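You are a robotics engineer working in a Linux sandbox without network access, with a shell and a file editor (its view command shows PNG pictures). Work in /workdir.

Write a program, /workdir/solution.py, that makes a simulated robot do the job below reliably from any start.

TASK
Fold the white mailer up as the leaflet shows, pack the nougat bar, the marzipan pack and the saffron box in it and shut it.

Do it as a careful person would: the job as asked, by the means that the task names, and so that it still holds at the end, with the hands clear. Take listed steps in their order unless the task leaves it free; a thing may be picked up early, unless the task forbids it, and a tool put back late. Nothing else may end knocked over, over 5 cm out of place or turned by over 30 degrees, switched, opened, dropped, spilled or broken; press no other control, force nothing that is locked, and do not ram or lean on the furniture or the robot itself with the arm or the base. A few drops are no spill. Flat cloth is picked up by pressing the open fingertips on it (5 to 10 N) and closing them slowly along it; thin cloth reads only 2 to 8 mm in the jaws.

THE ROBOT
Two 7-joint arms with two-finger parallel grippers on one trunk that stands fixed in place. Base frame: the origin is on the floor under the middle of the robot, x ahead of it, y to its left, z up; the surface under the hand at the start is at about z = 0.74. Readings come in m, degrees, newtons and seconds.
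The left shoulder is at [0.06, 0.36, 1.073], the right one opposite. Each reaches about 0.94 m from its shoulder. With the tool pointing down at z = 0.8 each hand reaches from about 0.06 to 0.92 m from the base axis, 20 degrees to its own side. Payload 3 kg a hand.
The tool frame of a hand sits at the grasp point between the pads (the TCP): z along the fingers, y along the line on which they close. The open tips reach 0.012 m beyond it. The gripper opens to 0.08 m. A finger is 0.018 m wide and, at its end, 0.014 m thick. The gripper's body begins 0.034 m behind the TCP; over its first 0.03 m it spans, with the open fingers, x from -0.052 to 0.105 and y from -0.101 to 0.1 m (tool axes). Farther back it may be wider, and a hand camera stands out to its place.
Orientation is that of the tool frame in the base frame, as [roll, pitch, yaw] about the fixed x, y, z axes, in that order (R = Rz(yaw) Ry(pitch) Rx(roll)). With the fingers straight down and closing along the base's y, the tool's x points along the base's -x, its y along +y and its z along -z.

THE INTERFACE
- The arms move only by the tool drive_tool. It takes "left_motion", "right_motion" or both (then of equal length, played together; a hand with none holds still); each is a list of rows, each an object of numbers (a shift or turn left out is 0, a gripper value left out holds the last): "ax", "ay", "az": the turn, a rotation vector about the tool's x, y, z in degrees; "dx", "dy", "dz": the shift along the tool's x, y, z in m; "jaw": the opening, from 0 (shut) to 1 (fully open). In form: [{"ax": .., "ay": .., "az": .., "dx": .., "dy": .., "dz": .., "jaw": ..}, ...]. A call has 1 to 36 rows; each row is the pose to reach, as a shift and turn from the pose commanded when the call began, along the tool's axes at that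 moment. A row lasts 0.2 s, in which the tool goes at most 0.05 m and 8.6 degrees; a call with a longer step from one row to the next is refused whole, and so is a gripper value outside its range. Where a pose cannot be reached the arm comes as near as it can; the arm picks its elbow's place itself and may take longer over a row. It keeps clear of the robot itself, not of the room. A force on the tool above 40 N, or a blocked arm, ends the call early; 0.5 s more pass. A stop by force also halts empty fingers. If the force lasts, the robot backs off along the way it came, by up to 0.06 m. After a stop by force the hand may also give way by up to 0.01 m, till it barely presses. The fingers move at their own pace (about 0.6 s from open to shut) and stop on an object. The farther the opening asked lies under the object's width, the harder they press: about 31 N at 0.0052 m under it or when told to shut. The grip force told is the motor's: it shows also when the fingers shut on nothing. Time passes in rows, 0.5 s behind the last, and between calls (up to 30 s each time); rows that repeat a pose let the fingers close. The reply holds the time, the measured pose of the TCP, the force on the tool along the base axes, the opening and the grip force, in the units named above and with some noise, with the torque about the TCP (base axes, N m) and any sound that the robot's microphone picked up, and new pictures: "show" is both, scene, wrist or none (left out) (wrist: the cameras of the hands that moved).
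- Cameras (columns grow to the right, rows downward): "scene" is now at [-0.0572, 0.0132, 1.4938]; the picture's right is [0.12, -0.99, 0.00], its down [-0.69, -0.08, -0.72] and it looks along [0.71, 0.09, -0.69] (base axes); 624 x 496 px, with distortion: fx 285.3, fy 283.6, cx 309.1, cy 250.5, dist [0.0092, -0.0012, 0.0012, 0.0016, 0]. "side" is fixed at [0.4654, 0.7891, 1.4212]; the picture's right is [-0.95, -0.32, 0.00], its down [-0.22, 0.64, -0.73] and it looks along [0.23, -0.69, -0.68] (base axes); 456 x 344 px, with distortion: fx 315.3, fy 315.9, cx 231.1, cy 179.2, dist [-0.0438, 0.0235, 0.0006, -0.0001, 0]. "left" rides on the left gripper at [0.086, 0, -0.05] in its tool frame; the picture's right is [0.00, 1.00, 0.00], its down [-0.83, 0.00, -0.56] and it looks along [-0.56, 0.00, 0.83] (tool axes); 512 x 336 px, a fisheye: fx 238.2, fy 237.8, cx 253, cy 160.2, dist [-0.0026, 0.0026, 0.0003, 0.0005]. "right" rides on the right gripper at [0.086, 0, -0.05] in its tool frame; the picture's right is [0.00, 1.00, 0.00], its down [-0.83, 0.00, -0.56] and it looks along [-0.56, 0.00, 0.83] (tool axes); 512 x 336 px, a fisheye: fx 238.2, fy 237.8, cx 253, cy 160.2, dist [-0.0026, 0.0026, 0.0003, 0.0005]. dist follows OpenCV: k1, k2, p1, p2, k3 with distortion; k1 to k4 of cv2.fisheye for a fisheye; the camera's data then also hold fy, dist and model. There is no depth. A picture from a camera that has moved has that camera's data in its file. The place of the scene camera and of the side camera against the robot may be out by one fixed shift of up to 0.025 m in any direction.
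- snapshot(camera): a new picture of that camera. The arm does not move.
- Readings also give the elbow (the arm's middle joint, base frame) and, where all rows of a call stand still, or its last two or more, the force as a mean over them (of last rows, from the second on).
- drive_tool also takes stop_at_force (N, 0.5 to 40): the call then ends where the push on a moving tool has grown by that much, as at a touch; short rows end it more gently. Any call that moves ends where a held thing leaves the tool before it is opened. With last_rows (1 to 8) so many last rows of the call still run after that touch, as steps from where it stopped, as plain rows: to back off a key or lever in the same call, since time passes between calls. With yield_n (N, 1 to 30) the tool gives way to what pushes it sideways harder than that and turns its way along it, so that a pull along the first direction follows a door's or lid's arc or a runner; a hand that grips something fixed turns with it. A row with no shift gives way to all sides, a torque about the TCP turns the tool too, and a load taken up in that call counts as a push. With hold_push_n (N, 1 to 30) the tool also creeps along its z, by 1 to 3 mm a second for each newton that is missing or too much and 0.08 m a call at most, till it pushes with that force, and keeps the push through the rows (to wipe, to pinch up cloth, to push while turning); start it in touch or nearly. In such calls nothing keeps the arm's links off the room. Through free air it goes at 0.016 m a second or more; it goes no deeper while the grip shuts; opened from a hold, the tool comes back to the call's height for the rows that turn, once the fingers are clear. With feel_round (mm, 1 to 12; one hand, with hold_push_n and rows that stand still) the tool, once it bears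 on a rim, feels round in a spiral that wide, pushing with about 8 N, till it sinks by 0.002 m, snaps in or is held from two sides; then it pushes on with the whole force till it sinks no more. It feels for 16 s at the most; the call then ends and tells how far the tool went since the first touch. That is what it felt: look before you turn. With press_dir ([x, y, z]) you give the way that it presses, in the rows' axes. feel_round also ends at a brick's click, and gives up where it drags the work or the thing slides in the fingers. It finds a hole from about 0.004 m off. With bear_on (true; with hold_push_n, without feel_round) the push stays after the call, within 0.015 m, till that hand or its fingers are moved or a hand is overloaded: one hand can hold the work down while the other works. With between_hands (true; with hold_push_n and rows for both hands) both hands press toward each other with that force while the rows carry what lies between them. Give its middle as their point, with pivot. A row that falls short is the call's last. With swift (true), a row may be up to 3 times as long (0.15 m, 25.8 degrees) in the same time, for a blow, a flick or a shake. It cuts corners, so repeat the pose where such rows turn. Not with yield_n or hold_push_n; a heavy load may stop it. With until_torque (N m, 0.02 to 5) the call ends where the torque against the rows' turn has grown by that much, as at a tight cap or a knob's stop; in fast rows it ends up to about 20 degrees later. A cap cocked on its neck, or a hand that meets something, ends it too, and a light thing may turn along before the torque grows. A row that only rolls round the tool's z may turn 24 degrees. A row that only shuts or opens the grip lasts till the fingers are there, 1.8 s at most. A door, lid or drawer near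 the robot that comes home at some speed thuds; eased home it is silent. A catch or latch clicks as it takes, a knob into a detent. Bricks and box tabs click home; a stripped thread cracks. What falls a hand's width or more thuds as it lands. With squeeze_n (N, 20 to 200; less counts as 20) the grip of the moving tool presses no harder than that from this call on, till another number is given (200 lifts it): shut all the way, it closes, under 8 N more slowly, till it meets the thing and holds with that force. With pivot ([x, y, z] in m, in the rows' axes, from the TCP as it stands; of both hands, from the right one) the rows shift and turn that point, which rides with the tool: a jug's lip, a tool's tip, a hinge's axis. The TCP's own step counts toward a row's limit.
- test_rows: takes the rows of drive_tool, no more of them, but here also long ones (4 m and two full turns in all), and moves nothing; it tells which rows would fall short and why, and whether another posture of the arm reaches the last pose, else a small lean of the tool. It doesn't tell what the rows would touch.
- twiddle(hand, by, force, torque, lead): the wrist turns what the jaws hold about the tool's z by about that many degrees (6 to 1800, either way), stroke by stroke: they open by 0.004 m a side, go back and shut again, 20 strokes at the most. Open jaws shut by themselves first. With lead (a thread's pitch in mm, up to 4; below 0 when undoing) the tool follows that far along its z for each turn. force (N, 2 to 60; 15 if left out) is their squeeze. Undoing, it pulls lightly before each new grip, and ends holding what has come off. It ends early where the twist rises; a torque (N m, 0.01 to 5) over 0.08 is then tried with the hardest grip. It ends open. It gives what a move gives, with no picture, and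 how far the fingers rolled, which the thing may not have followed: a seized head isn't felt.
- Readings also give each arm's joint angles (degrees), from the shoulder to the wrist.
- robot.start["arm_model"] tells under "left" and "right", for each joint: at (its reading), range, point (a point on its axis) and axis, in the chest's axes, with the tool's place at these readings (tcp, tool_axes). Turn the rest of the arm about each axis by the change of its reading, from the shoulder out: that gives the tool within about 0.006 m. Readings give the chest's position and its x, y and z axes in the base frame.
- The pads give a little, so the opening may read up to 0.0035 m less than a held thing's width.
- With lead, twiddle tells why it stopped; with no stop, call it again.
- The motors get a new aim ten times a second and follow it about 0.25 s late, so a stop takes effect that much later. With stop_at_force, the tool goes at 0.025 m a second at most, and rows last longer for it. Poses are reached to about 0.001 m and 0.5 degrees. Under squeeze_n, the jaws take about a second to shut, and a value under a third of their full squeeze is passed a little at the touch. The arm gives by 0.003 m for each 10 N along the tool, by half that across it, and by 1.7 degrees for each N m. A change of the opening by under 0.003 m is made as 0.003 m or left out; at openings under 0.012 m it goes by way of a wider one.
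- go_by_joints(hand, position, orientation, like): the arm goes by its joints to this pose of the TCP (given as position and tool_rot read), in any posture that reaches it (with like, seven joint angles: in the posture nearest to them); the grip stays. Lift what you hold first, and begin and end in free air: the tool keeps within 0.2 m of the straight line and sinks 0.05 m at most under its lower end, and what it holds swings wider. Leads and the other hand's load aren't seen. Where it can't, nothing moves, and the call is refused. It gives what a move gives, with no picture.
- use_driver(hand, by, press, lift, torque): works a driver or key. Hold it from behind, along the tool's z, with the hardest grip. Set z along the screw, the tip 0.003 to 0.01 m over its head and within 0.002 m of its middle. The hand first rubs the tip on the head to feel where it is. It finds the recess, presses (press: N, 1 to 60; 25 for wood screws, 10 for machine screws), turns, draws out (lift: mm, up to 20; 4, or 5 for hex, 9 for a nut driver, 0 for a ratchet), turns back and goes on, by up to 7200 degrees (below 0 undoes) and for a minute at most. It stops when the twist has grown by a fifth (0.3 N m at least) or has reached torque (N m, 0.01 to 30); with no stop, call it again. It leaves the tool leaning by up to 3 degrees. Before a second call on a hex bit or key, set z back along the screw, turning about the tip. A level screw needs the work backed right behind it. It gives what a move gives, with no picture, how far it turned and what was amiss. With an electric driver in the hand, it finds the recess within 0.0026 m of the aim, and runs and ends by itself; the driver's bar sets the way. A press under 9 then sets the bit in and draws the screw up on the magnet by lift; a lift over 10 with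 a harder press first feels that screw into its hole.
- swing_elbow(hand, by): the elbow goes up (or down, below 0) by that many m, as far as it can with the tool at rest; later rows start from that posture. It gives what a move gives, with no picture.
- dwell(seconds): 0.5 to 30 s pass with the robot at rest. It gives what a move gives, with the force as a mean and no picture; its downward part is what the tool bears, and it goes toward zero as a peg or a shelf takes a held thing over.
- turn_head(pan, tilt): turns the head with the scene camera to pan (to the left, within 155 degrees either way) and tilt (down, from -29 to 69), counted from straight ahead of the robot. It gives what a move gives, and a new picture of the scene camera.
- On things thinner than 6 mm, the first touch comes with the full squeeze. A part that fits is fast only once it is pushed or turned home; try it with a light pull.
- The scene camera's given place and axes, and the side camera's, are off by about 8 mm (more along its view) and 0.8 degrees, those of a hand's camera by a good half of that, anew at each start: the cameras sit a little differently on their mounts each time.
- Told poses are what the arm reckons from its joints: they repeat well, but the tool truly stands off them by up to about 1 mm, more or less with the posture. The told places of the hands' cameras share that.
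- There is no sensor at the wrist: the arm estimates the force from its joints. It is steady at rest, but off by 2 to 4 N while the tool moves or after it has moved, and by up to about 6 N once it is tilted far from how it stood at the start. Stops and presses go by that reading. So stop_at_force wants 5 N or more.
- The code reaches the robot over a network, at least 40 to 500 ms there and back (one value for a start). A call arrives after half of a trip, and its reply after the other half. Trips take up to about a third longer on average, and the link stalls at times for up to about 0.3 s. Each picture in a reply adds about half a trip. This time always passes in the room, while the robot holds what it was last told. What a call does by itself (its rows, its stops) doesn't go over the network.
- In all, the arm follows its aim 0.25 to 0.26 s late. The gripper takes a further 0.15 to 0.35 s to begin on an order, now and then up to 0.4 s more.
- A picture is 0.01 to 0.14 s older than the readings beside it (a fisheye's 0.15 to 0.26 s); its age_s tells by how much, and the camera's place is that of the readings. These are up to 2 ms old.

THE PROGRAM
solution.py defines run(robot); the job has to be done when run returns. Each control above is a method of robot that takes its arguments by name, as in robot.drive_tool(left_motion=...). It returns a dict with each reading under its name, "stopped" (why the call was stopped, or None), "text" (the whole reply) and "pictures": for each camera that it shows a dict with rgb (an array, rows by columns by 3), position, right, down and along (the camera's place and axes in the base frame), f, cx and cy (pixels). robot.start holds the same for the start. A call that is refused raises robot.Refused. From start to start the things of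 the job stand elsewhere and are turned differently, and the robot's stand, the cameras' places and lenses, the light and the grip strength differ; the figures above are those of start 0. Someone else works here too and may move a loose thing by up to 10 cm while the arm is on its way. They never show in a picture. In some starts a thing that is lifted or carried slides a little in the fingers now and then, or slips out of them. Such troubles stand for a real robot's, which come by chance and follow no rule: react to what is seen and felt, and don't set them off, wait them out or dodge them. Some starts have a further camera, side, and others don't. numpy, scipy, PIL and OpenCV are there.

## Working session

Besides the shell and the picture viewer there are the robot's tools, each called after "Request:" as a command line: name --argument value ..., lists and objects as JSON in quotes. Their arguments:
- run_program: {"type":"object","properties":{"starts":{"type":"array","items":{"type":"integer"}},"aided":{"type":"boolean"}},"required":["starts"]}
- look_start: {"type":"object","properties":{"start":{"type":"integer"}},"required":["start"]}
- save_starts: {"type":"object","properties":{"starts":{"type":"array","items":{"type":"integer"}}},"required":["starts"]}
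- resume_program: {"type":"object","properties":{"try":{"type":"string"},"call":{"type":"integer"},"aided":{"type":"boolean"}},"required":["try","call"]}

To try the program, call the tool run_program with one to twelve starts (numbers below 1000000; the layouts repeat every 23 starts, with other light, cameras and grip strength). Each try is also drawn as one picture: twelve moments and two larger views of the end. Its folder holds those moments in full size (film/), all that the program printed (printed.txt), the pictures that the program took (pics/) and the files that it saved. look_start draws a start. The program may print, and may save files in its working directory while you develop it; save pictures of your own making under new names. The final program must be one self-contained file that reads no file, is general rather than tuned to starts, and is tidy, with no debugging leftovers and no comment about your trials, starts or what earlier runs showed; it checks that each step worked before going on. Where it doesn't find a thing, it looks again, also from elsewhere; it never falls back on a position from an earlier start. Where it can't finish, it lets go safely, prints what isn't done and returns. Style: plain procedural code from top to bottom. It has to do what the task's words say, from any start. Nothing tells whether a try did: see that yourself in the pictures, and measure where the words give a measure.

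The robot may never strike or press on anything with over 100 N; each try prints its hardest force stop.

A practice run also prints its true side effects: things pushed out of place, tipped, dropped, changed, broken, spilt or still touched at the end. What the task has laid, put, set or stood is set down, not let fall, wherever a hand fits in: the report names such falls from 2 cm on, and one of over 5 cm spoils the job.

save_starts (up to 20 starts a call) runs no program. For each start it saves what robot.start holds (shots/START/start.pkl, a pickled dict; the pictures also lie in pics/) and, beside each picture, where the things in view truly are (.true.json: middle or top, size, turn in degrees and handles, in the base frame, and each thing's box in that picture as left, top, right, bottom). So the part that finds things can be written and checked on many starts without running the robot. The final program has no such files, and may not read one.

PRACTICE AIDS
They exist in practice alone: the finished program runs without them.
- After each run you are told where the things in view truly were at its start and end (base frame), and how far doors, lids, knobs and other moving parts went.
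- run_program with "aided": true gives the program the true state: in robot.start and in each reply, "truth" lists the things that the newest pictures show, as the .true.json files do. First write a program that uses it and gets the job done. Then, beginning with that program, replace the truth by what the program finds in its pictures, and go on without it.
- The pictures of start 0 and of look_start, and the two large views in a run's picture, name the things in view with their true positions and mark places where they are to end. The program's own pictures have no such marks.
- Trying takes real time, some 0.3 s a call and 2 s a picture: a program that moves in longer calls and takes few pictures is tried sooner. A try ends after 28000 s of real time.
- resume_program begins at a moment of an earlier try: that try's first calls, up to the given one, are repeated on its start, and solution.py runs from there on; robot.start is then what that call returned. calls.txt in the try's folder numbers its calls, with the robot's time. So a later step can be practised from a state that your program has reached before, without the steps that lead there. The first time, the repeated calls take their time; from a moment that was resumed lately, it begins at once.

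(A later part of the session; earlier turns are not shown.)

```bash
cd /workdir && ls && cat lib.py && cat dev.py
```

```text
base.py
col.py
dev.py
geo.py
ik.py
k.py
k1.py
k2.py
lay.py
lib.py
m.png
m2.png
m_left.png
m_scene.png
mk
mont.py
pics
rect.py
runs
shots
solution.py
start0
steps.py
summ.py
t.py
t038.py
t041.py
t042.py
t043.py
t045.py
top.py
"""Fold the mailer, pack the three goods and shut it. Lengths are in mm, angles in degrees."""
import numpy as np
import cv2
from scipy.spatial.transform import Rotation

TABLE = 740.0
TIP = 12.0
X, Y, Z = np.eye(3)
S = {}


class Trouble(Exception):
    """A step did not go as planned."""


# ---------------------------------------------------------------- geometry

def sin(a):
    return np.sin(np.radians(a))


def cos(a):
    return np.cos(np.radians(a))


def shift(x, y=0.0, z=0.0):
    T = np.eye(4)
    T[:3, 3] = x if np.ndim(x) else (x, y, z)
    return T


def turn(axis, angle, about=(0, 0, 0)):
    x, y, z = axis
    K = np.array([[0, -z, y], [z, 0, -x], [-y, x, 0]], float)
    T = np.eye(4)
    T[:3, :3] += sin(angle) * K + (1 - cos(angle)) * K @ K
    T[:3, 3] = about - T[:3, :3] @ about
    return T


def inv(T):
    return np.linalg.inv(T)


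def apply(T, points):
    return np.asarray(points, float) @ T[:3, :3].T + T[:3, 3]


def rotvec(T):
    return Rotation.from_matrix(T[:3, :3]).as_rotvec(degrees=True)


def from_rotvec(vector, place=(0, 0, 0)):
    T = shift(np.array(place, float))
    T[:3, :3] = Rotation.from_rotvec(vector, degrees=True).as_matrix()
    return T


def between(A, B, t):
    D = inv(A) @ B
    return A @ from_rotvec(rotvec(D) * t, D[:3, 3] * t)


def heading(T):
    return np.degrees(np.arctan2(T[1, 0], T[0, 0]))


def level(place, yaw):
    """A frame that lies on the table."""
    return shift(place[0], place[1], TABLE) @ turn(Z, yaw)


def tool(place, camera, lean=0.0, toward=0.0, contact=(0, 0, 0)):
    """Pose of the fingertips, pointing down.

    camera is the azimuth of the camera's side; the hand leans toward another azimuth.
    contact is the point of the fingers (tool axes, from the tips) that comes to place.
    """
    lean_axis = (-sin(toward), cos(toward), 0)
    return (shift(np.array(place, float)) @ turn(lean_axis, lean) @ turn(Z, camera) @ turn(X, 180)
            @ shift(-np.array(contact, float)))


# ---------------------------------------------------------------- the blank
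# Flat coordinates: x to the right, y toward the lid, z up, origin under the middle of the floor.

CARD = 3.0
PANELS = {
    'floor': (None, None, None, [(-98.2, -56.5), (98.2, -56.5), (98.2, 56.5), (-98.2, 56.5)]),
    'front': ('floor', (0, -56.5), -X, [(-94.8, -56.5), (-94.8, -123.5), (-10, -123.5), (-7, -116.5), (0, -113.5),
                                        (7, -116.5), (10, -123.5), (94.8, -123.5), (94.8, -56.5)]),
    'back': ('floor', (0, 56.5), X, [(-94.8, 56.5), (94.8, 56.5), (94.8, 123.5), (-94.8, 123.5)]),
    'lid': ('back', (0, 123.5), X, [(-87, 123.5), (87, 123.5), (87, 233), (-87, 233)]),
    'flap': ('lid', (0, 233), X, [(-82.5, 233), (82.5, 233), (82.5, 276), (80, 285), (73.5, 291.5), (64.5, 294),
                                  (-64.5, 294), (-73.5, 291.5), (-80, 285), (-82.5, 276)]),
}
for side in (-1, 1):
    for name, parent, hinge, outline in (
            ('front ear', 'front', 94.8, [(94.8, -59.5), (94.8, -121), (123, -120), (147, -106), (147, -59.5)]),
            ('back ear', 'back', 94.8, [(94.8, 59.5), (147, 59.5), (147, 106), (123, 120), (94.8, 121)]),
            ('outer', 'floor', 98.2, [(98.2, -58), (165.3, -58), (165.3, 58), (98.2, 58)]),
            ('top', ('outer', side), 165.3, [(165.3, -54), (172, -54), (172, 54), (165.3, 54)]),
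            ('inner', ('top', side), 172, [(172, -54), (236, -51), (236, 51), (172, 54)]),
            ('wing', 'lid', 87, [(87, 125), (100, 127), (115, 136), (130, 150), (145, 172), (145, 206), (87, 226)])):
        PANELS[name, side] = (parent, (side * hinge, 0), -side * Y, [(side * x, y) for x, y in outline][::side])
CREASES = [name for name in PANELS if name != 'floor']


def crease(name, angle):
    """The motion of a panel that folds by angle, in flat coordinates."""
    _, hinge, axis, _ = PANELS[name]
    return turn(axis, angle, (hinge[0], hinge[1], CARD / 2))


def panel_frames(floor, angles):
    frames = {'floor': floor}
    for name in CREASES:
        frames[name] = frames[PANELS[name][0]] @ crease(name, angles[name])
    return frames


# ---------------------------------------------------------------- moving

HANDS = {-1: 'left', 1: 'right'}


def measured(hand):
    reply = S['reply']
    T = shift(np.array(reply[hand + '_position']) * 1000)
    T[:3, :3] = Rotation.from_euler('xyz', reply[hand + '_tool_rot'], degrees=True).as_matrix()
    return T @ shift(0, 0, TIP)


def opening(hand):
    return S['reply'][hand + '_grip_width'] * 1000


def row(start, goal, jaw):
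    D = shift(0, 0, TIP) @ inv(start) @ goal @ shift(0, 0, -TIP)
    values = dict(zip(('dx', 'dy', 'dz', 'ax', 'ay', 'az'), map(float, np.r_[D[:3, 3] / 1000, rotvec(D)])))
    if jaw is not None:
        values['jaw'] = float(np.clip(jaw / 80, 0, 1))
    return values


def move(paths, jaw=None, step=40.0, twist=8.0, **options):
    """Take the fingertips of one or both hands through their poses; True if a touch ended it."""
    paths = {hand: path if isinstance(path, list) else [path] for hand, path in paths.items()}
    poses = {hand: [S[hand]] for hand in paths}
    for k in range(max(map(len, paths.values()))):
        legs = {hand: (poses[hand][-1], path[min(k, len(path) - 1)]) for hand, path in paths.items()}
        count = int(np.ceil(max(max(np.linalg.norm(B[:3, 3] - A[:3, 3]) / step,
                                    np.linalg.norm(rotvec(inv(A) @ B)) / twist, 0.5) for A, B in legs.values())))
        for hand, (A, B) in legs.items():
            poses[hand] += [between(A, B, (i + 1) / count) for i in range(count)]
    for first in range(1, len(poses[hand]), 36):
        rows = {hand + '_motion': [row(S[hand], T, (jaw or {}).get(hand)) for T in poses[hand][first:first + 36]]
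                for hand in poses}
        reply = S['reply'] = S['robot'].drive_tool(**rows, **options)
        short = [line for line in reply['text'].split('\n') if 'out of reach' in line]
        for hand in poses:
            S[hand] = measured(hand) if reply['stopped'] or short else poses[hand][first:first + 36][-1]
        if short or (reply['stopped'] and 'stop_at_force' not in options):
            raise Trouble(short[0] if short else reply['stopped'])
        if reply['stopped']:
            return True
    return False


def grip(hand, width, **options):
    move({hand: [S[hand]] * 2}, jaw={hand: width}, **options)


def swing(hand, goal, **options):
    """Move through free air, turning the wrist the way round that its range allows."""
    stop = -80 if hand == 'left' else 100
    a, b = [(heading(T) - stop) % 360 if hand == 'left' else -((stop - 20 - heading(T)) % 360)
            for T in (S[hand], goal)]
    count = int(abs(b - a) // 100) + 1
    unturned = shift(S[hand][:3, 3]) @ turn(Z, b - a) @ shift(-S[hand][:3, 3]) @ S[hand]
    path = []
    for i in range(1, count + 1):
        T = between(unturned, goal, i / count)
        path.append(turn(Z, (a - b) * (1 - i / count), T[:3, 3]) @ T)
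    move({hand: path}, **options)

# ---------------------------------------------------------------- development aids
np.set_printoptions(precision=1,suppress=True,linewidth=200)
TN={'white mailer':'floor','front wall':'front','back wall':'back','lid':'lid','tuck flap':'flap'}
for sd,w in HANDS.items():
    for a,b in(('front ear','front ear'),('back ear','back ear'),('outer wall','outer'),('wall top','top'),('inner wall','inner'),('lid wing','wing')): TN[w+' '+a]=(b,sd)
MID={'floor':(0,0),'front':(0,-89.8),'back':(0,90.2),'lid':(0,178.4),'flap':(0,263),'front ear':(120,-88.6),'back ear':(120,88.6),'outer':(132,0),'top':(168.9,0),'inner':(205.2,0),'wing':(111.9,178.2)}
def ab(n): return {'front':'FW','back':'BW','lid':'L','flap':'TF'}[n] if isinstance(n,str) else 'lr'[n[1]>0]+''.join(w[0] for w in n[0].split()).upper()
def truth(cams=''):
    rs=[S['robot'].snapshot(camera=c) for c in cams.split()] or [S['reply']]
    seen={}
    for r in rs:
        for t in r.get('truth') or []:
            n=t['name'].replace('white mailer ','')
            if n in TN: seen[TN[n]]=t
            else: S['things'][n]=t
    A=S['tangles']
    for n,t in seen.items():
        if n!='floor': A[n]=t['now']
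    ok=lambda n:n=='floor' or (n in seen and ok(PANELS[n][0]))
    F=panel_frames(np.eye(4),A); P=[];Q=[]
    for n,t in seen.items():
        if ok(n):
            m=MID[n] if isinstance(n,str) else (MID[n[0]][0]*n[1],MID[n[0]][1])
            P.append(apply(F[n],(m[0],m[1],1.5))); Q.append(np.array(t['centre'])*1000)
    if len(P)>=3:
        P,Q=np.array(P),np.array(Q); R=Rotation.align_vectors(Q-Q.mean(0),P-P.mean(0))[0].as_matrix()
        T=np.eye(4); T[:3,:3]=R; T[:3,3]=Q.mean(0)-R@P.mean(0); S['tfloor']=T
    S['seen']=seen
    return S['tfloor'],dict(A)
def init(robot):
    S.update(robot=robot,reply=robot.start,things={},tangles={n:0. for n in CREASES},tfloor=None)
    for h in HANDS.values(): S[h]=measured(h)
    truth()
def resync():
    for h in HANDS.values(): S[h]=measured(h)
def flat(T): return level(T[:3,3],heading(T))
def jt(): print('   ',*[np.round(S['reply'][h+'_joint angles']).astype(int) for h in HANDS.values()])
def st(tag,cams='scene',B=None):
    T,A=truth(cams); B=S['box'] if B is None else B; D=inv(B)@T; I=lambda v:np.round(v).astype(int)
    print(tag,' '.join('%s%s F%s w%.0f'%(h[0],I((inv(B)@measured(h))[:3,3]),I(B[:3,:3].T@S['reply'][h+'_ft_force']),opening(h)) for h in HANDS.values()),
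          'box',I(D[:3,3]),I(rotvec(D)),'|',' '.join('%s=%.0f'%(ab(n),A[n]) for n in CREASES if n in S['seen'] and abs(A[n])>1.5))
import pickle
class Counter:
    def __init__(s,r): s.r=r; s.start=r.start; s.Refused=r.Refused
    def __getattr__(s,n):
        f=getattr(s.r,n)
        def g(*a,**k): S['calls']+=1; return f(*a,**k)
        return g
def begin(robot):
    S['calls']=0; init(Counter(robot))
def mark(name): pickle.dump({k:v for k,v in S.items() if k not in('robot','reply')},open('mark_%s.pkl'%name,'wb'))
def restore(robot):
    S.update(pickle.loads(SAVED)); S.update(robot=Counter(robot),reply=robot.start)
```

```bash
cd /workdir && cat steps.py && cat t.py && cat mk
```

```text
# ---------------------------------------------------------------- steps

def legs(a, b, step):
    a, b = np.array(a, float), np.array(b, float)
    count = int(np.abs(b - a).max() // step) + 1
    return [a + (b - a) * (i + 1) / count for i in range(count)]


def wall_hold(angle=90, roll=0, lift=0, box=None):
    """Pose of the hand that pinches the front wall; the box may be rolled onto a side crease."""
    box = S['box'] if box is None else box
    return (box @ shift(0, 0, lift) @ turn(Y, roll, (np.sign(roll) * 98.2, 0, 0)) @ crease('front', angle) @ S['pinch'])


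def scoop(side):
    hand, holder, box = HANDS[side], HANDS[-side], S['box']
    u, camera = 40 * side, 90 - 90 * side

    def edge(v, z, lean=2.9, width=60, depth=0):
        return S['box'] @ tool((u, v, z), camera, lean, -90, (0, side * width / 2, -depth))

    def lid(z, aside=0):
        return S['box'] @ tool((u - side * aside, 170, z), 90 + 90 * side, 30, 90 + 90 * side)

    def arc(angle, push=7.5):
        r = 180 - push - 2 * (angle / 37) ** 2
        return edge(56.5 - r * cos(angle), r * sin(angle))

    swing(holder, lid(150, 80), jaw={holder: 0})
    swing(hand, edge(-133, 120), jaw={hand: 60})
    S['box'] = flat(truth(hand)[0])
    move({hand: edge(-133, 10), holder: lid(40)})
    move({hand: edge(-133, -0.3)}, step=4)
    move({hand: edge(-121.5, -0.3)}, step=3)
    move({holder: lid(14)})
    move({holder: lid(0.5), hand: edge(-121.5, -2.5)}, step=3)
    move({hand: edge(-116, -2.5)}, step=1.5)
    move({hand: [arc(a) for a in np.r_[np.arange(-0.3, 10, 0.7), np.arange(11, 39, 1.3)]]})
    move({hand: [arc(38, -12), edge(-150, 90)]})
    move({hand: edge(-135, 40, 30, 80)}, jaw={hand: 80})
    move({hand: edge(-135, 9.5, 30, 80)}, step=10)
    move({hand: edge(-106, 9.5, 30, 80)}, stop_at_force=6)
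    move({hand: edge(-86, 102, 50, 0, 20)}, step=8)
    grip(hand, 0, squeeze_n=40)
    move({holder: [lid(60), lid(250, 200)]})
    held = inv(panel_frames(*truth(hand + ' scene'))['front']) @ measured(hand)
    S['pinch'] = tool((held[0, 3], held[1, 3], 1.5), camera, 90, -90)


def raise_front(hand):
    move({hand: wall_hold(55, lift=15)}, step=15)
    move({hand: wall_hold(55, lift=-1)}, step=5)
    move({hand: [wall_hold(a, lift=-1) for a in range(60, 91, 5)]})


def fold_front(hand):
    move({hand: [wall_hold(a, lift=-1) for a in list(range(95, 126, 5)) + list(range(120, 84, -5))]})


def press_front():
    box = S['box']

    def lid(z):
        return box @ tool((40, 160, z), 90, 15, 90)

    def pad(angle):
        return box @ tool(apply(crease('front', angle), (40, -111.5, 0)) - Z, 0, contact=(0, 17, 0))

    swing('left', lid(120), jaw={'left': 0})
    move({'left': lid(25)})
    move({'left': lid(1)}, step=4)
    grip('right', 34)
    move({'right': [pad(a) for a in range(80, 131, 5)]}, step=8)
    move({'right': [pad(a) for a in (140, 145, 150, 154)]}, step=2)
    move({'right': [pad(a) for a in (140, 130, 120, 110, 100)] + [shift(0, 0, 35) @ pad(85)]}, step=8)
    move({'left': lid(100)})


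def take_front(side):
    """Pinch the front wall near one end and seat the box on the table by touch."""
    hand = HANDS[side]
    floor, angles = truth(hand + ' scene')
    wall = panel_frames(floor, angles)['front']
    S['pinch'] = shift(68 * side, -98.5, 1.5) @ turn(Z, 15 * side) @ tool((0, 0, 0), 90 - 90 * side, 90, -90)
    move({hand: wall @ shift(0, -40, 0) @ S['pinch']}, jaw={hand: 34})
    move({hand: wall @ S['pinch']}, step=10)
    grip(hand, 0, squeeze_n=200)
    S['box'] = flat(floor)
    move({hand: wall_hold(85, lift=6)})
    if not move({hand: wall_hold(85, lift=-12)}, stop_at_force=6):
        raise Trouble('no table under the box')
    sunk = (wall_hold(85)[2, 3] - measured(hand)[2, 3])
    S['pinch'] = shift(0, sunk, 0) @ S['pinch']
    move({hand: wall_hold(85)})


def fold_back():
    box = S['box']
    wing = shift(-105, 193, 1.5) @ tool((0, 0, 0), -135, 90, 135)

    def under(out, z):
        return box @ tool((-105 - 0.707 * out, 191.5 + 0.707 * out, z), -135, 30, 135, (0, 40, 0))

    def held(pitch, back, lid):
        return box @ turn(X, pitch, (0, -56.5, 1.5)) @ crease('back', back) @ crease('lid', lid) @ wing

    swing('left', under(55, 90), jaw={'left': 80})
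    move({'left': under(55, 25), 'right': wall_hold(85, 10)})
    move({'left': [under(55, 11), under(22, 11)]}, step=6)
    move({'right': wall_hold(85, lift=-1)}, twist=4)
    stages = [(22, 18, 3), (0, 60, -10), (0, 105, -55), (0, 135, -88), (0, 70, -43)]
    move({'left': held(*stages[0])}, step=10, twist=4)
    grip('left', 0, squeeze_n=40)
    for a, b in zip(stages, stages[1:]):
        move({'left': [held(*k) for k in legs(a, b, 5)]}, step=15, twist=5)
    grip('left', 30)
    move({'left': S['left'] @ shift(0, 0, -70)})
    move({'left': S['left'] @ shift(0, 0, -60)}, jaw={'left': 0})


def slide(hand, goal):
    start = S['box']
    move({hand: [wall_hold(88, lift=2, box=between(start, goal, t)) for t in np.linspace(0, 1, 8)]}, step=25, twist=6)
    S['box'] = goal
    move({hand: wall_hold(lift=-2)})


def beside(side, out, v, z, camera, lean):
    """A pose at one side of the box; camera is 0 outward and 90 toward the front."""
    azimuth = 90 - 90 * side - side * camera
    return S['box'] @ tool((side * out, v, z), azimuth, lean, azimuth)


def fold_ears(side):
    hand = HANDS[side]

    def go(points, **options):
        move({hand: [beside(side, *point) for point in points]}, **options)

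    def pad(out, v, z, camera, lean=0):
        outward = 90 - 90 * side
        return S['box'] @ tool((side * out, v, z), outward - side * camera, lean, outward, (0, -side * 40, 0))

    swing(hand, pad(185, 108, 130, 45, 18), jaw={hand: 80})
    move({hand: pad(175, 108, 45, 45, 18)})
    move({hand: [pad(175, 108, 29, 45, 18), pad(136, 104, 29, 45, 18)]}, step=10)
    move({hand: [pad(134, 68, 30, 45, 15), pad(124, 42, 32, 55, 8), pad(108, 28, 32, 75, 3), pad(92, 26, 32, 90),
                 pad(70, 33, 32, 90)]}, step=8, twist=6)
    move({hand: [pad(120, 20, 32, 90), pad(125, 10, 90, 90)]}, step=12)
    grip(hand, 0)
    go([(140, -40, 110, 50, 10), (135, -80, 90, 0, 20)])
    go([(135, -80, 34, 0, 20)], step=10)
    go([(133, -45, 34, 0, 20), (112, -28, 34, 0, 20), (88, -22, 34, 0, 20), (68, -26, 34, 0, 20)], step=8)
    go([(70, -18, 34, 0, 20), (70, -15, 90, 0, 20)], step=10)
    go([(200, 0, 170, 0, 20), (380, 0, 250, 45, 10)])


def prebend(side):
    angles = list(range(5, 61, 5)) + list(range(55, -1, -5))
    move({HANDS[-side]: [wall_hold(90, side * a, box=S['box'] @ shift(-side * 120 * (a / 60) ** 2)) for a in angles]
          + [wall_hold(lift=-2)]})


def park(hand):
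    side = 1 if hand == 'right' else -1
    move({hand: shift(0, 0, 60) @ S[hand]})
    swing(hand, tool((480, S['box'][1, 3] - side * 400, 1010), 180 - side * 45))


def release(hand):
    grip(hand, 30)
    move({hand: S[hand] @ shift(0, 0, -50)})


def hold_back():
    """Pinch the flap and push the back wall upright with the lid."""
    box = S['box']
    floor, angles = truth('left scene')
    grasp = shift(-55, 270, 1.5) @ tool((0, 0, 0), -135, 90, 135)
    flap = panel_frames(floor, angles)['flap']

    def under(out, below):
        return box @ tool(apply(inv(box) @ flap, (-55 - 0.707 * out, 270 + 0.707 * out, 0)) - below * Z, -135, 30, 135,
                          (0, 40, 0))

    def held(back, lid, push=0):
        return box @ crease('back', back) @ crease('lid', lid) @ shift(0, -push, 0) @ grasp

    swing('left', under(65, -60), jaw={'left': 80})
    move({'left': [under(65, 20), under(3, 20)]}, step=15); st('under', 'left scene')
    move({'left': held(72, -27)}, step=10, twist=4); st('around', 'left scene')
    grip('left', 0, squeeze_n=200); st('pinched', 'left scene')
    print(np.round(inv(panel_frames(*truth('scene'))['flap']) @ measured('left'), 2)[:3, 3])
    move({'left': held(80, -28)}, step=10)
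    print(move({'left': held(92, -38, 15)}, stop_at_force=6)); st('stop', 'left scene')
    grasp = inv(box @ crease('back', 92) @ crease('lid', -38)) @ S['left']
    move({'left': [held(92, a, 1) for a in range(-34, -19, 2)]}); st('steep', 'left scene')


def roll_in(hand, side):
    box = S['box']
    outward = 90 - 90 * side

    def under(angle, lean=20, extra=0):
        return box @ tool((side * (98.2 + 138 * cos(angle) + extra), 0, 1.5 + 138 * sin(angle)), 270, lean, outward,
                          (0, side * 14, -18))

    def over(out, z, width=50, lean=15):
        return box @ tool((side * out, 0, z), 270, lean, outward, (0, side * (width / 2 + 7), 0))

    start = truth('scene')[1]['outer', side]
    swing(hand, shift(0, 0, 80) @ under(start, extra=20), jaw={hand: 0})
    move({hand: under(start, extra=20)}, step=10)
    move({hand: [under(a) for a in np.linspace(start, 55, 6)] + [under(a, 15) for a in np.linspace(60, 90, 6)]}, step=10)
    st('90', hand + ' scene')
    move({hand: over(107, 118)}, jaw={hand: 50})
    move({hand: [over(95 + 50 * cos(a), 71 + 50 * sin(a)) for a in range(105, 181, 15)]}, step=10)
    st('180', hand + ' scene')
    move({hand: over(56, 50, lean=8)}, step=8)
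    st('down', hand + ' scene')
def run(robot):
    restore(robot)
    slide('right',level((550,60),-35)); st('slid','right scene'); mark('slid')
    hold_back(); jt(); mark('held')
    release('right'); st('free','right scene'); mark('free')
    roll_in('right',-1); jt(); mark('rolled')
#!/usr/bin/env python3
import sys,glob,pickle,ast
a=sys.argv[1:]; s=''.join(open('/workdir/'+f).read() for f in('lib.py','dev.py','steps.py',a[0] if a else 't.py'))
if len(a)>2:
    f=glob.glob('/workdir/runs/%s*/**/mark_%s.pkl'%(a[1],a[2]),recursive=True)[0]; b=open(f,'rb').read()
    s+='\nSAVED=%r\n'%b; print(f.split('/')[3],'call',pickle.loads(b)['calls'])
ast.parse(s); open('/workdir/solution.py','w').write(s)
```

Request:
resume_program --try "051_start2" --call 99 --aided true

```text
start 2: the program crashed; ended at 176 s after 32 calls; force stops 0; side effects: parcel flap is still touched; parcel left inner is still touched; picture: runs/052_start2/film.png
truly, at the start (base frame, m): white mailer middle [0.589, 0.194, 0.741], turned -89.0 degrees; nougat bar middle [0.673, -0.262, 0.754], turned -85.0 degrees; white mailer inside top [0.593, 0.194, 0.743], turned -89.0 degrees; marzipan pack middle [0.588, -0.269, 0.755], turned -85.0 degrees; saffron box middle [0.503, -0.277, 0.754], turned -85.0 degrees; goods tray middle [0.588, -0.269, 0.746], turned -85.0 degrees; white mailer front wall middle [0.5, 0.192, 0.741], turned to 0.0 degrees (shut 90.0, open 0.0); white mailer right outer wall middle [0.592, 0.062, 0.741], turned to -0.0 degrees (shut 90.0, open 0.0); white mailer right front ear middle [0.503, 0.072, 0.741], turned to -0.0 degrees (shut 90.0, open 0.0); white mailer back wall middle [0.68, 0.196, 0.741], turned to -0.0 degrees (shut 90.0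, open 0.0); white mailer right wall top middle [0.593, 0.026, 0.741], turned to 0.0 degrees (shut 90.0, open 0.0); white mailer right back ear middle [0.681, 0.076, 0.741], turned to 0.0 degrees (shut 90.0, open 0.0); white mailer left outer wall middle [0.587, 0.326, 0.741], turned to -0.0 degrees (shut 90.0, open 0.0); white mailer left front ear middle [0.498, 0.313, 0.741], turned to -0.0 degrees (shut 90.0, open 0.0); white mailer right inner wall middle [0.594, -0.011, 0.741], turned to 0.0 degrees (shut 90.0, open 0.0); white mailer left back ear middle [0.676, 0.316, 0.741], turned to 0.0 degrees (shut 90.0, open 0.0)
truly, at the end (base frame, m): white mailer middle [0.553, 0.057, 0.742], turned -35.0 degrees; nougat bar middle [0.673, -0.262, 0.754], turned -85.0 degrees; white mailer inside top [0.555, 0.06, 0.744], turned -35.0 degrees; marzipan pack middle [0.588, -0.269, 0.755], turned -85.0 degrees; saffron box middle [0.503, -0.277, 0.754], turned -85.0 degrees; white mailer left inner wall middle [0.426, 0.143, 0.832], turned to 8.9 degrees (shut 90.0, open 0.0); white mailer tuck flap middle [0.617, 0.148, 0.942], turned to -1.4 degrees (shut 90.0, open 0.0); white mailer left wall top middle [0.437, 0.137, 0.798], turned to 9.6 degrees (shut 90.0, open 0.0); white mailer left lid wing middle [0.51, 0.19, 0.861], turned to 0.9 degrees (shut 90.0, open 0.0); white mailer left outer wall middle [0.455, 0.124, 0.769], turned to 51.8 degrees (shut 90.0, open 0.0); white mailer left back ear middle [0.493, 0.145, 0.779], turned to 78.5 degrees (shut 90.0, open 0.0); white mailer lid middle [0.602, 0.126, 0.861], turned to -7.9 degrees (shut 90.0, open 0.0); white mailer left front ear middle [0.45, 0.081, 0.778], turned to 80.9 degrees (shut 90.0, open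 0.0); white mailer back wall middle [0.589, 0.108, 0.776], turned to 79.3 degrees (shut 90.0, open 0.0); white mailer right lid wing middle [0.693, 0.063, 0.861], turned to 0.1 degrees (shut 90.0, open 0.0); white mailer front wall middle [0.517, 0.004, 0.774], turned to 78.4 degrees (shut 90.0, open 0.0)
truly, parts that move: white mailer front wall turns from 90 (shut) to 0 (open) degrees: 0 at the start, 0 to 90.5 on the way, 78.4 at the end; white mailer right outer wall turns from 90 (shut) to 0 (open) degrees: -0 at the start, -0 to 2.4 on the way, 0.9 at the end; white mailer right front ear turns from 90 (shut) to 0 (open) degrees: -0 at the start, -0.9 to -0 on the way, -0.9 at the end; white mailer back wall turns from 90 (shut) to 0 (open) degrees: -0 at the start, -0 to 88.2 on the way, 79.3 at the end; white mailer right wall top turns from 90 (shut) to 0 (open) degrees: 0 at the start, 0 to 1.2 on the way, 1.2 at the end; white mailer right back ear turns from 90 (shut) to 0 (open) degrees: 0 at the start, 0 to 0.7 on the way, 0.7 at the end; white mailer left outer wall turns from 90 (shut) to 0 (open) degrees: -0 at the start, -0 to 51.8 on the way, 51.8 at the end; white mailer left front ear turns from 90 (shut) to 0 (open) degrees: -0 at the start, -1 to 161.6 on the way, 80.9 at the end
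slid l[-316  328  270] F[ 0  1 -1] w0 r[ 69 -56  44] F[-1 -3  7] w3 box [-2  0  4] [0 2 0] | FW=90 BW=50 lFE=81 lBE=61 lO=17 rO=2
under l[-32 223  86] F[-1  0 -2] w80 r[ 69 -56  44] F[-1 -2  7] w3 box [-2  1  3] [0 2 0] | FW=90 BW=50 L=-38 rO=2
around l[-55 181 169] F[0 2 0] w80 r[ 69 -56  44] F[-1 -2  7] w3 box [-2  1  3] [0 2 0] | FW=90 BW=64 L=-31 lFE=81 rO=2
pinched l[-56 181 169] F[ 0  2 -2] w3 r[ 69 -56  44] F[-1 -1  6] w3 box [-2  1  2] [0 1 0] | FW=90 BW=72 L=-28 lFE=81
[-58.6 265.9   1.5]
True
stop l[-56 151 181] F[ 0  1 -1] w3 r[ 69 -57  43] F[ 1 -2 -1] w3 box [0 1 1] [ 0  1 -1] | FW=90 BW=86 L=-36 TF=2
steep l[-55 111 204] F[-1  3  0] w3 r[ 68 -56  43] F[ 2 -1 -1] w3 box [-1  2  1] [0 1 0] | FW=90 BW=88 L=-19
    [ -17    3   35  140  100   25 -101] [  -5   46   38  106  -19   44 -105]
free l[-55 111 204] F[ 0  2 -1] w3 r[ 82 -56  92] F[ 1 -1 -2] w30 box [0 1 2] [0 1 0] | FW=79 BW=88 L=-19 TF=2
Traceback (most recent call last):
  File "solution.py", line 466, in run
    roll_in('right',-1); jt(); mark('rolled')
    ~~~~~~~^^^^^^^^^^^^
  File "solution.py", line 454, in roll_in
    move({hand: [under(a) for a in np.linspace(start, 55, 6)] + [under(a, 15) for a in np.linspace(60, 90, 6)]}, step=10)
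    ~~~~^^^^^^^^^^^^^^^^^^^^^^^^^^^^^^^^^^^^^^^^^^^^^^^^^^^^^^^^^^^^^^^^^^^^^^^^^^^^^^^^^^^^^^^^^^^^^^^^^^^^^^^^^^^^^^^^^
  File "solution.py", line 164, in move
    raise Trouble(short[0] if short else reply['stopped'])
<run_path>.Trouble: right hand out of reach, approached as far as the arm can: row 17 (row 17: the arm would meet the other arm; short by 0.008 m and 0.0 degrees)
```

```bash
cd /workdir
ls runs/052_start2 runs/052_start2/film; tail -5 runs/052_start2/calls.txt
```

```text
runs/052_start2:
calls.txt
film
film.png
mark_free.pkl
mark_held.pkl
mark_slid.pkl
pics
printed.txt
solution.py

runs/052_start2/film:
00_100s.png
01_113s.png
02_121s.png
03_136s.png
04_148s.png
05_148s.png
06_157s.png
07_159s.png
08_162s.png
09_167s.png
10_167s.png
11_176s.png
127 166.8 s snapshot
128 166.8 s snapshot
129 169.9 s drive_tool
130 172.1 s drive_tool
131 176.0 s drive_tool
```

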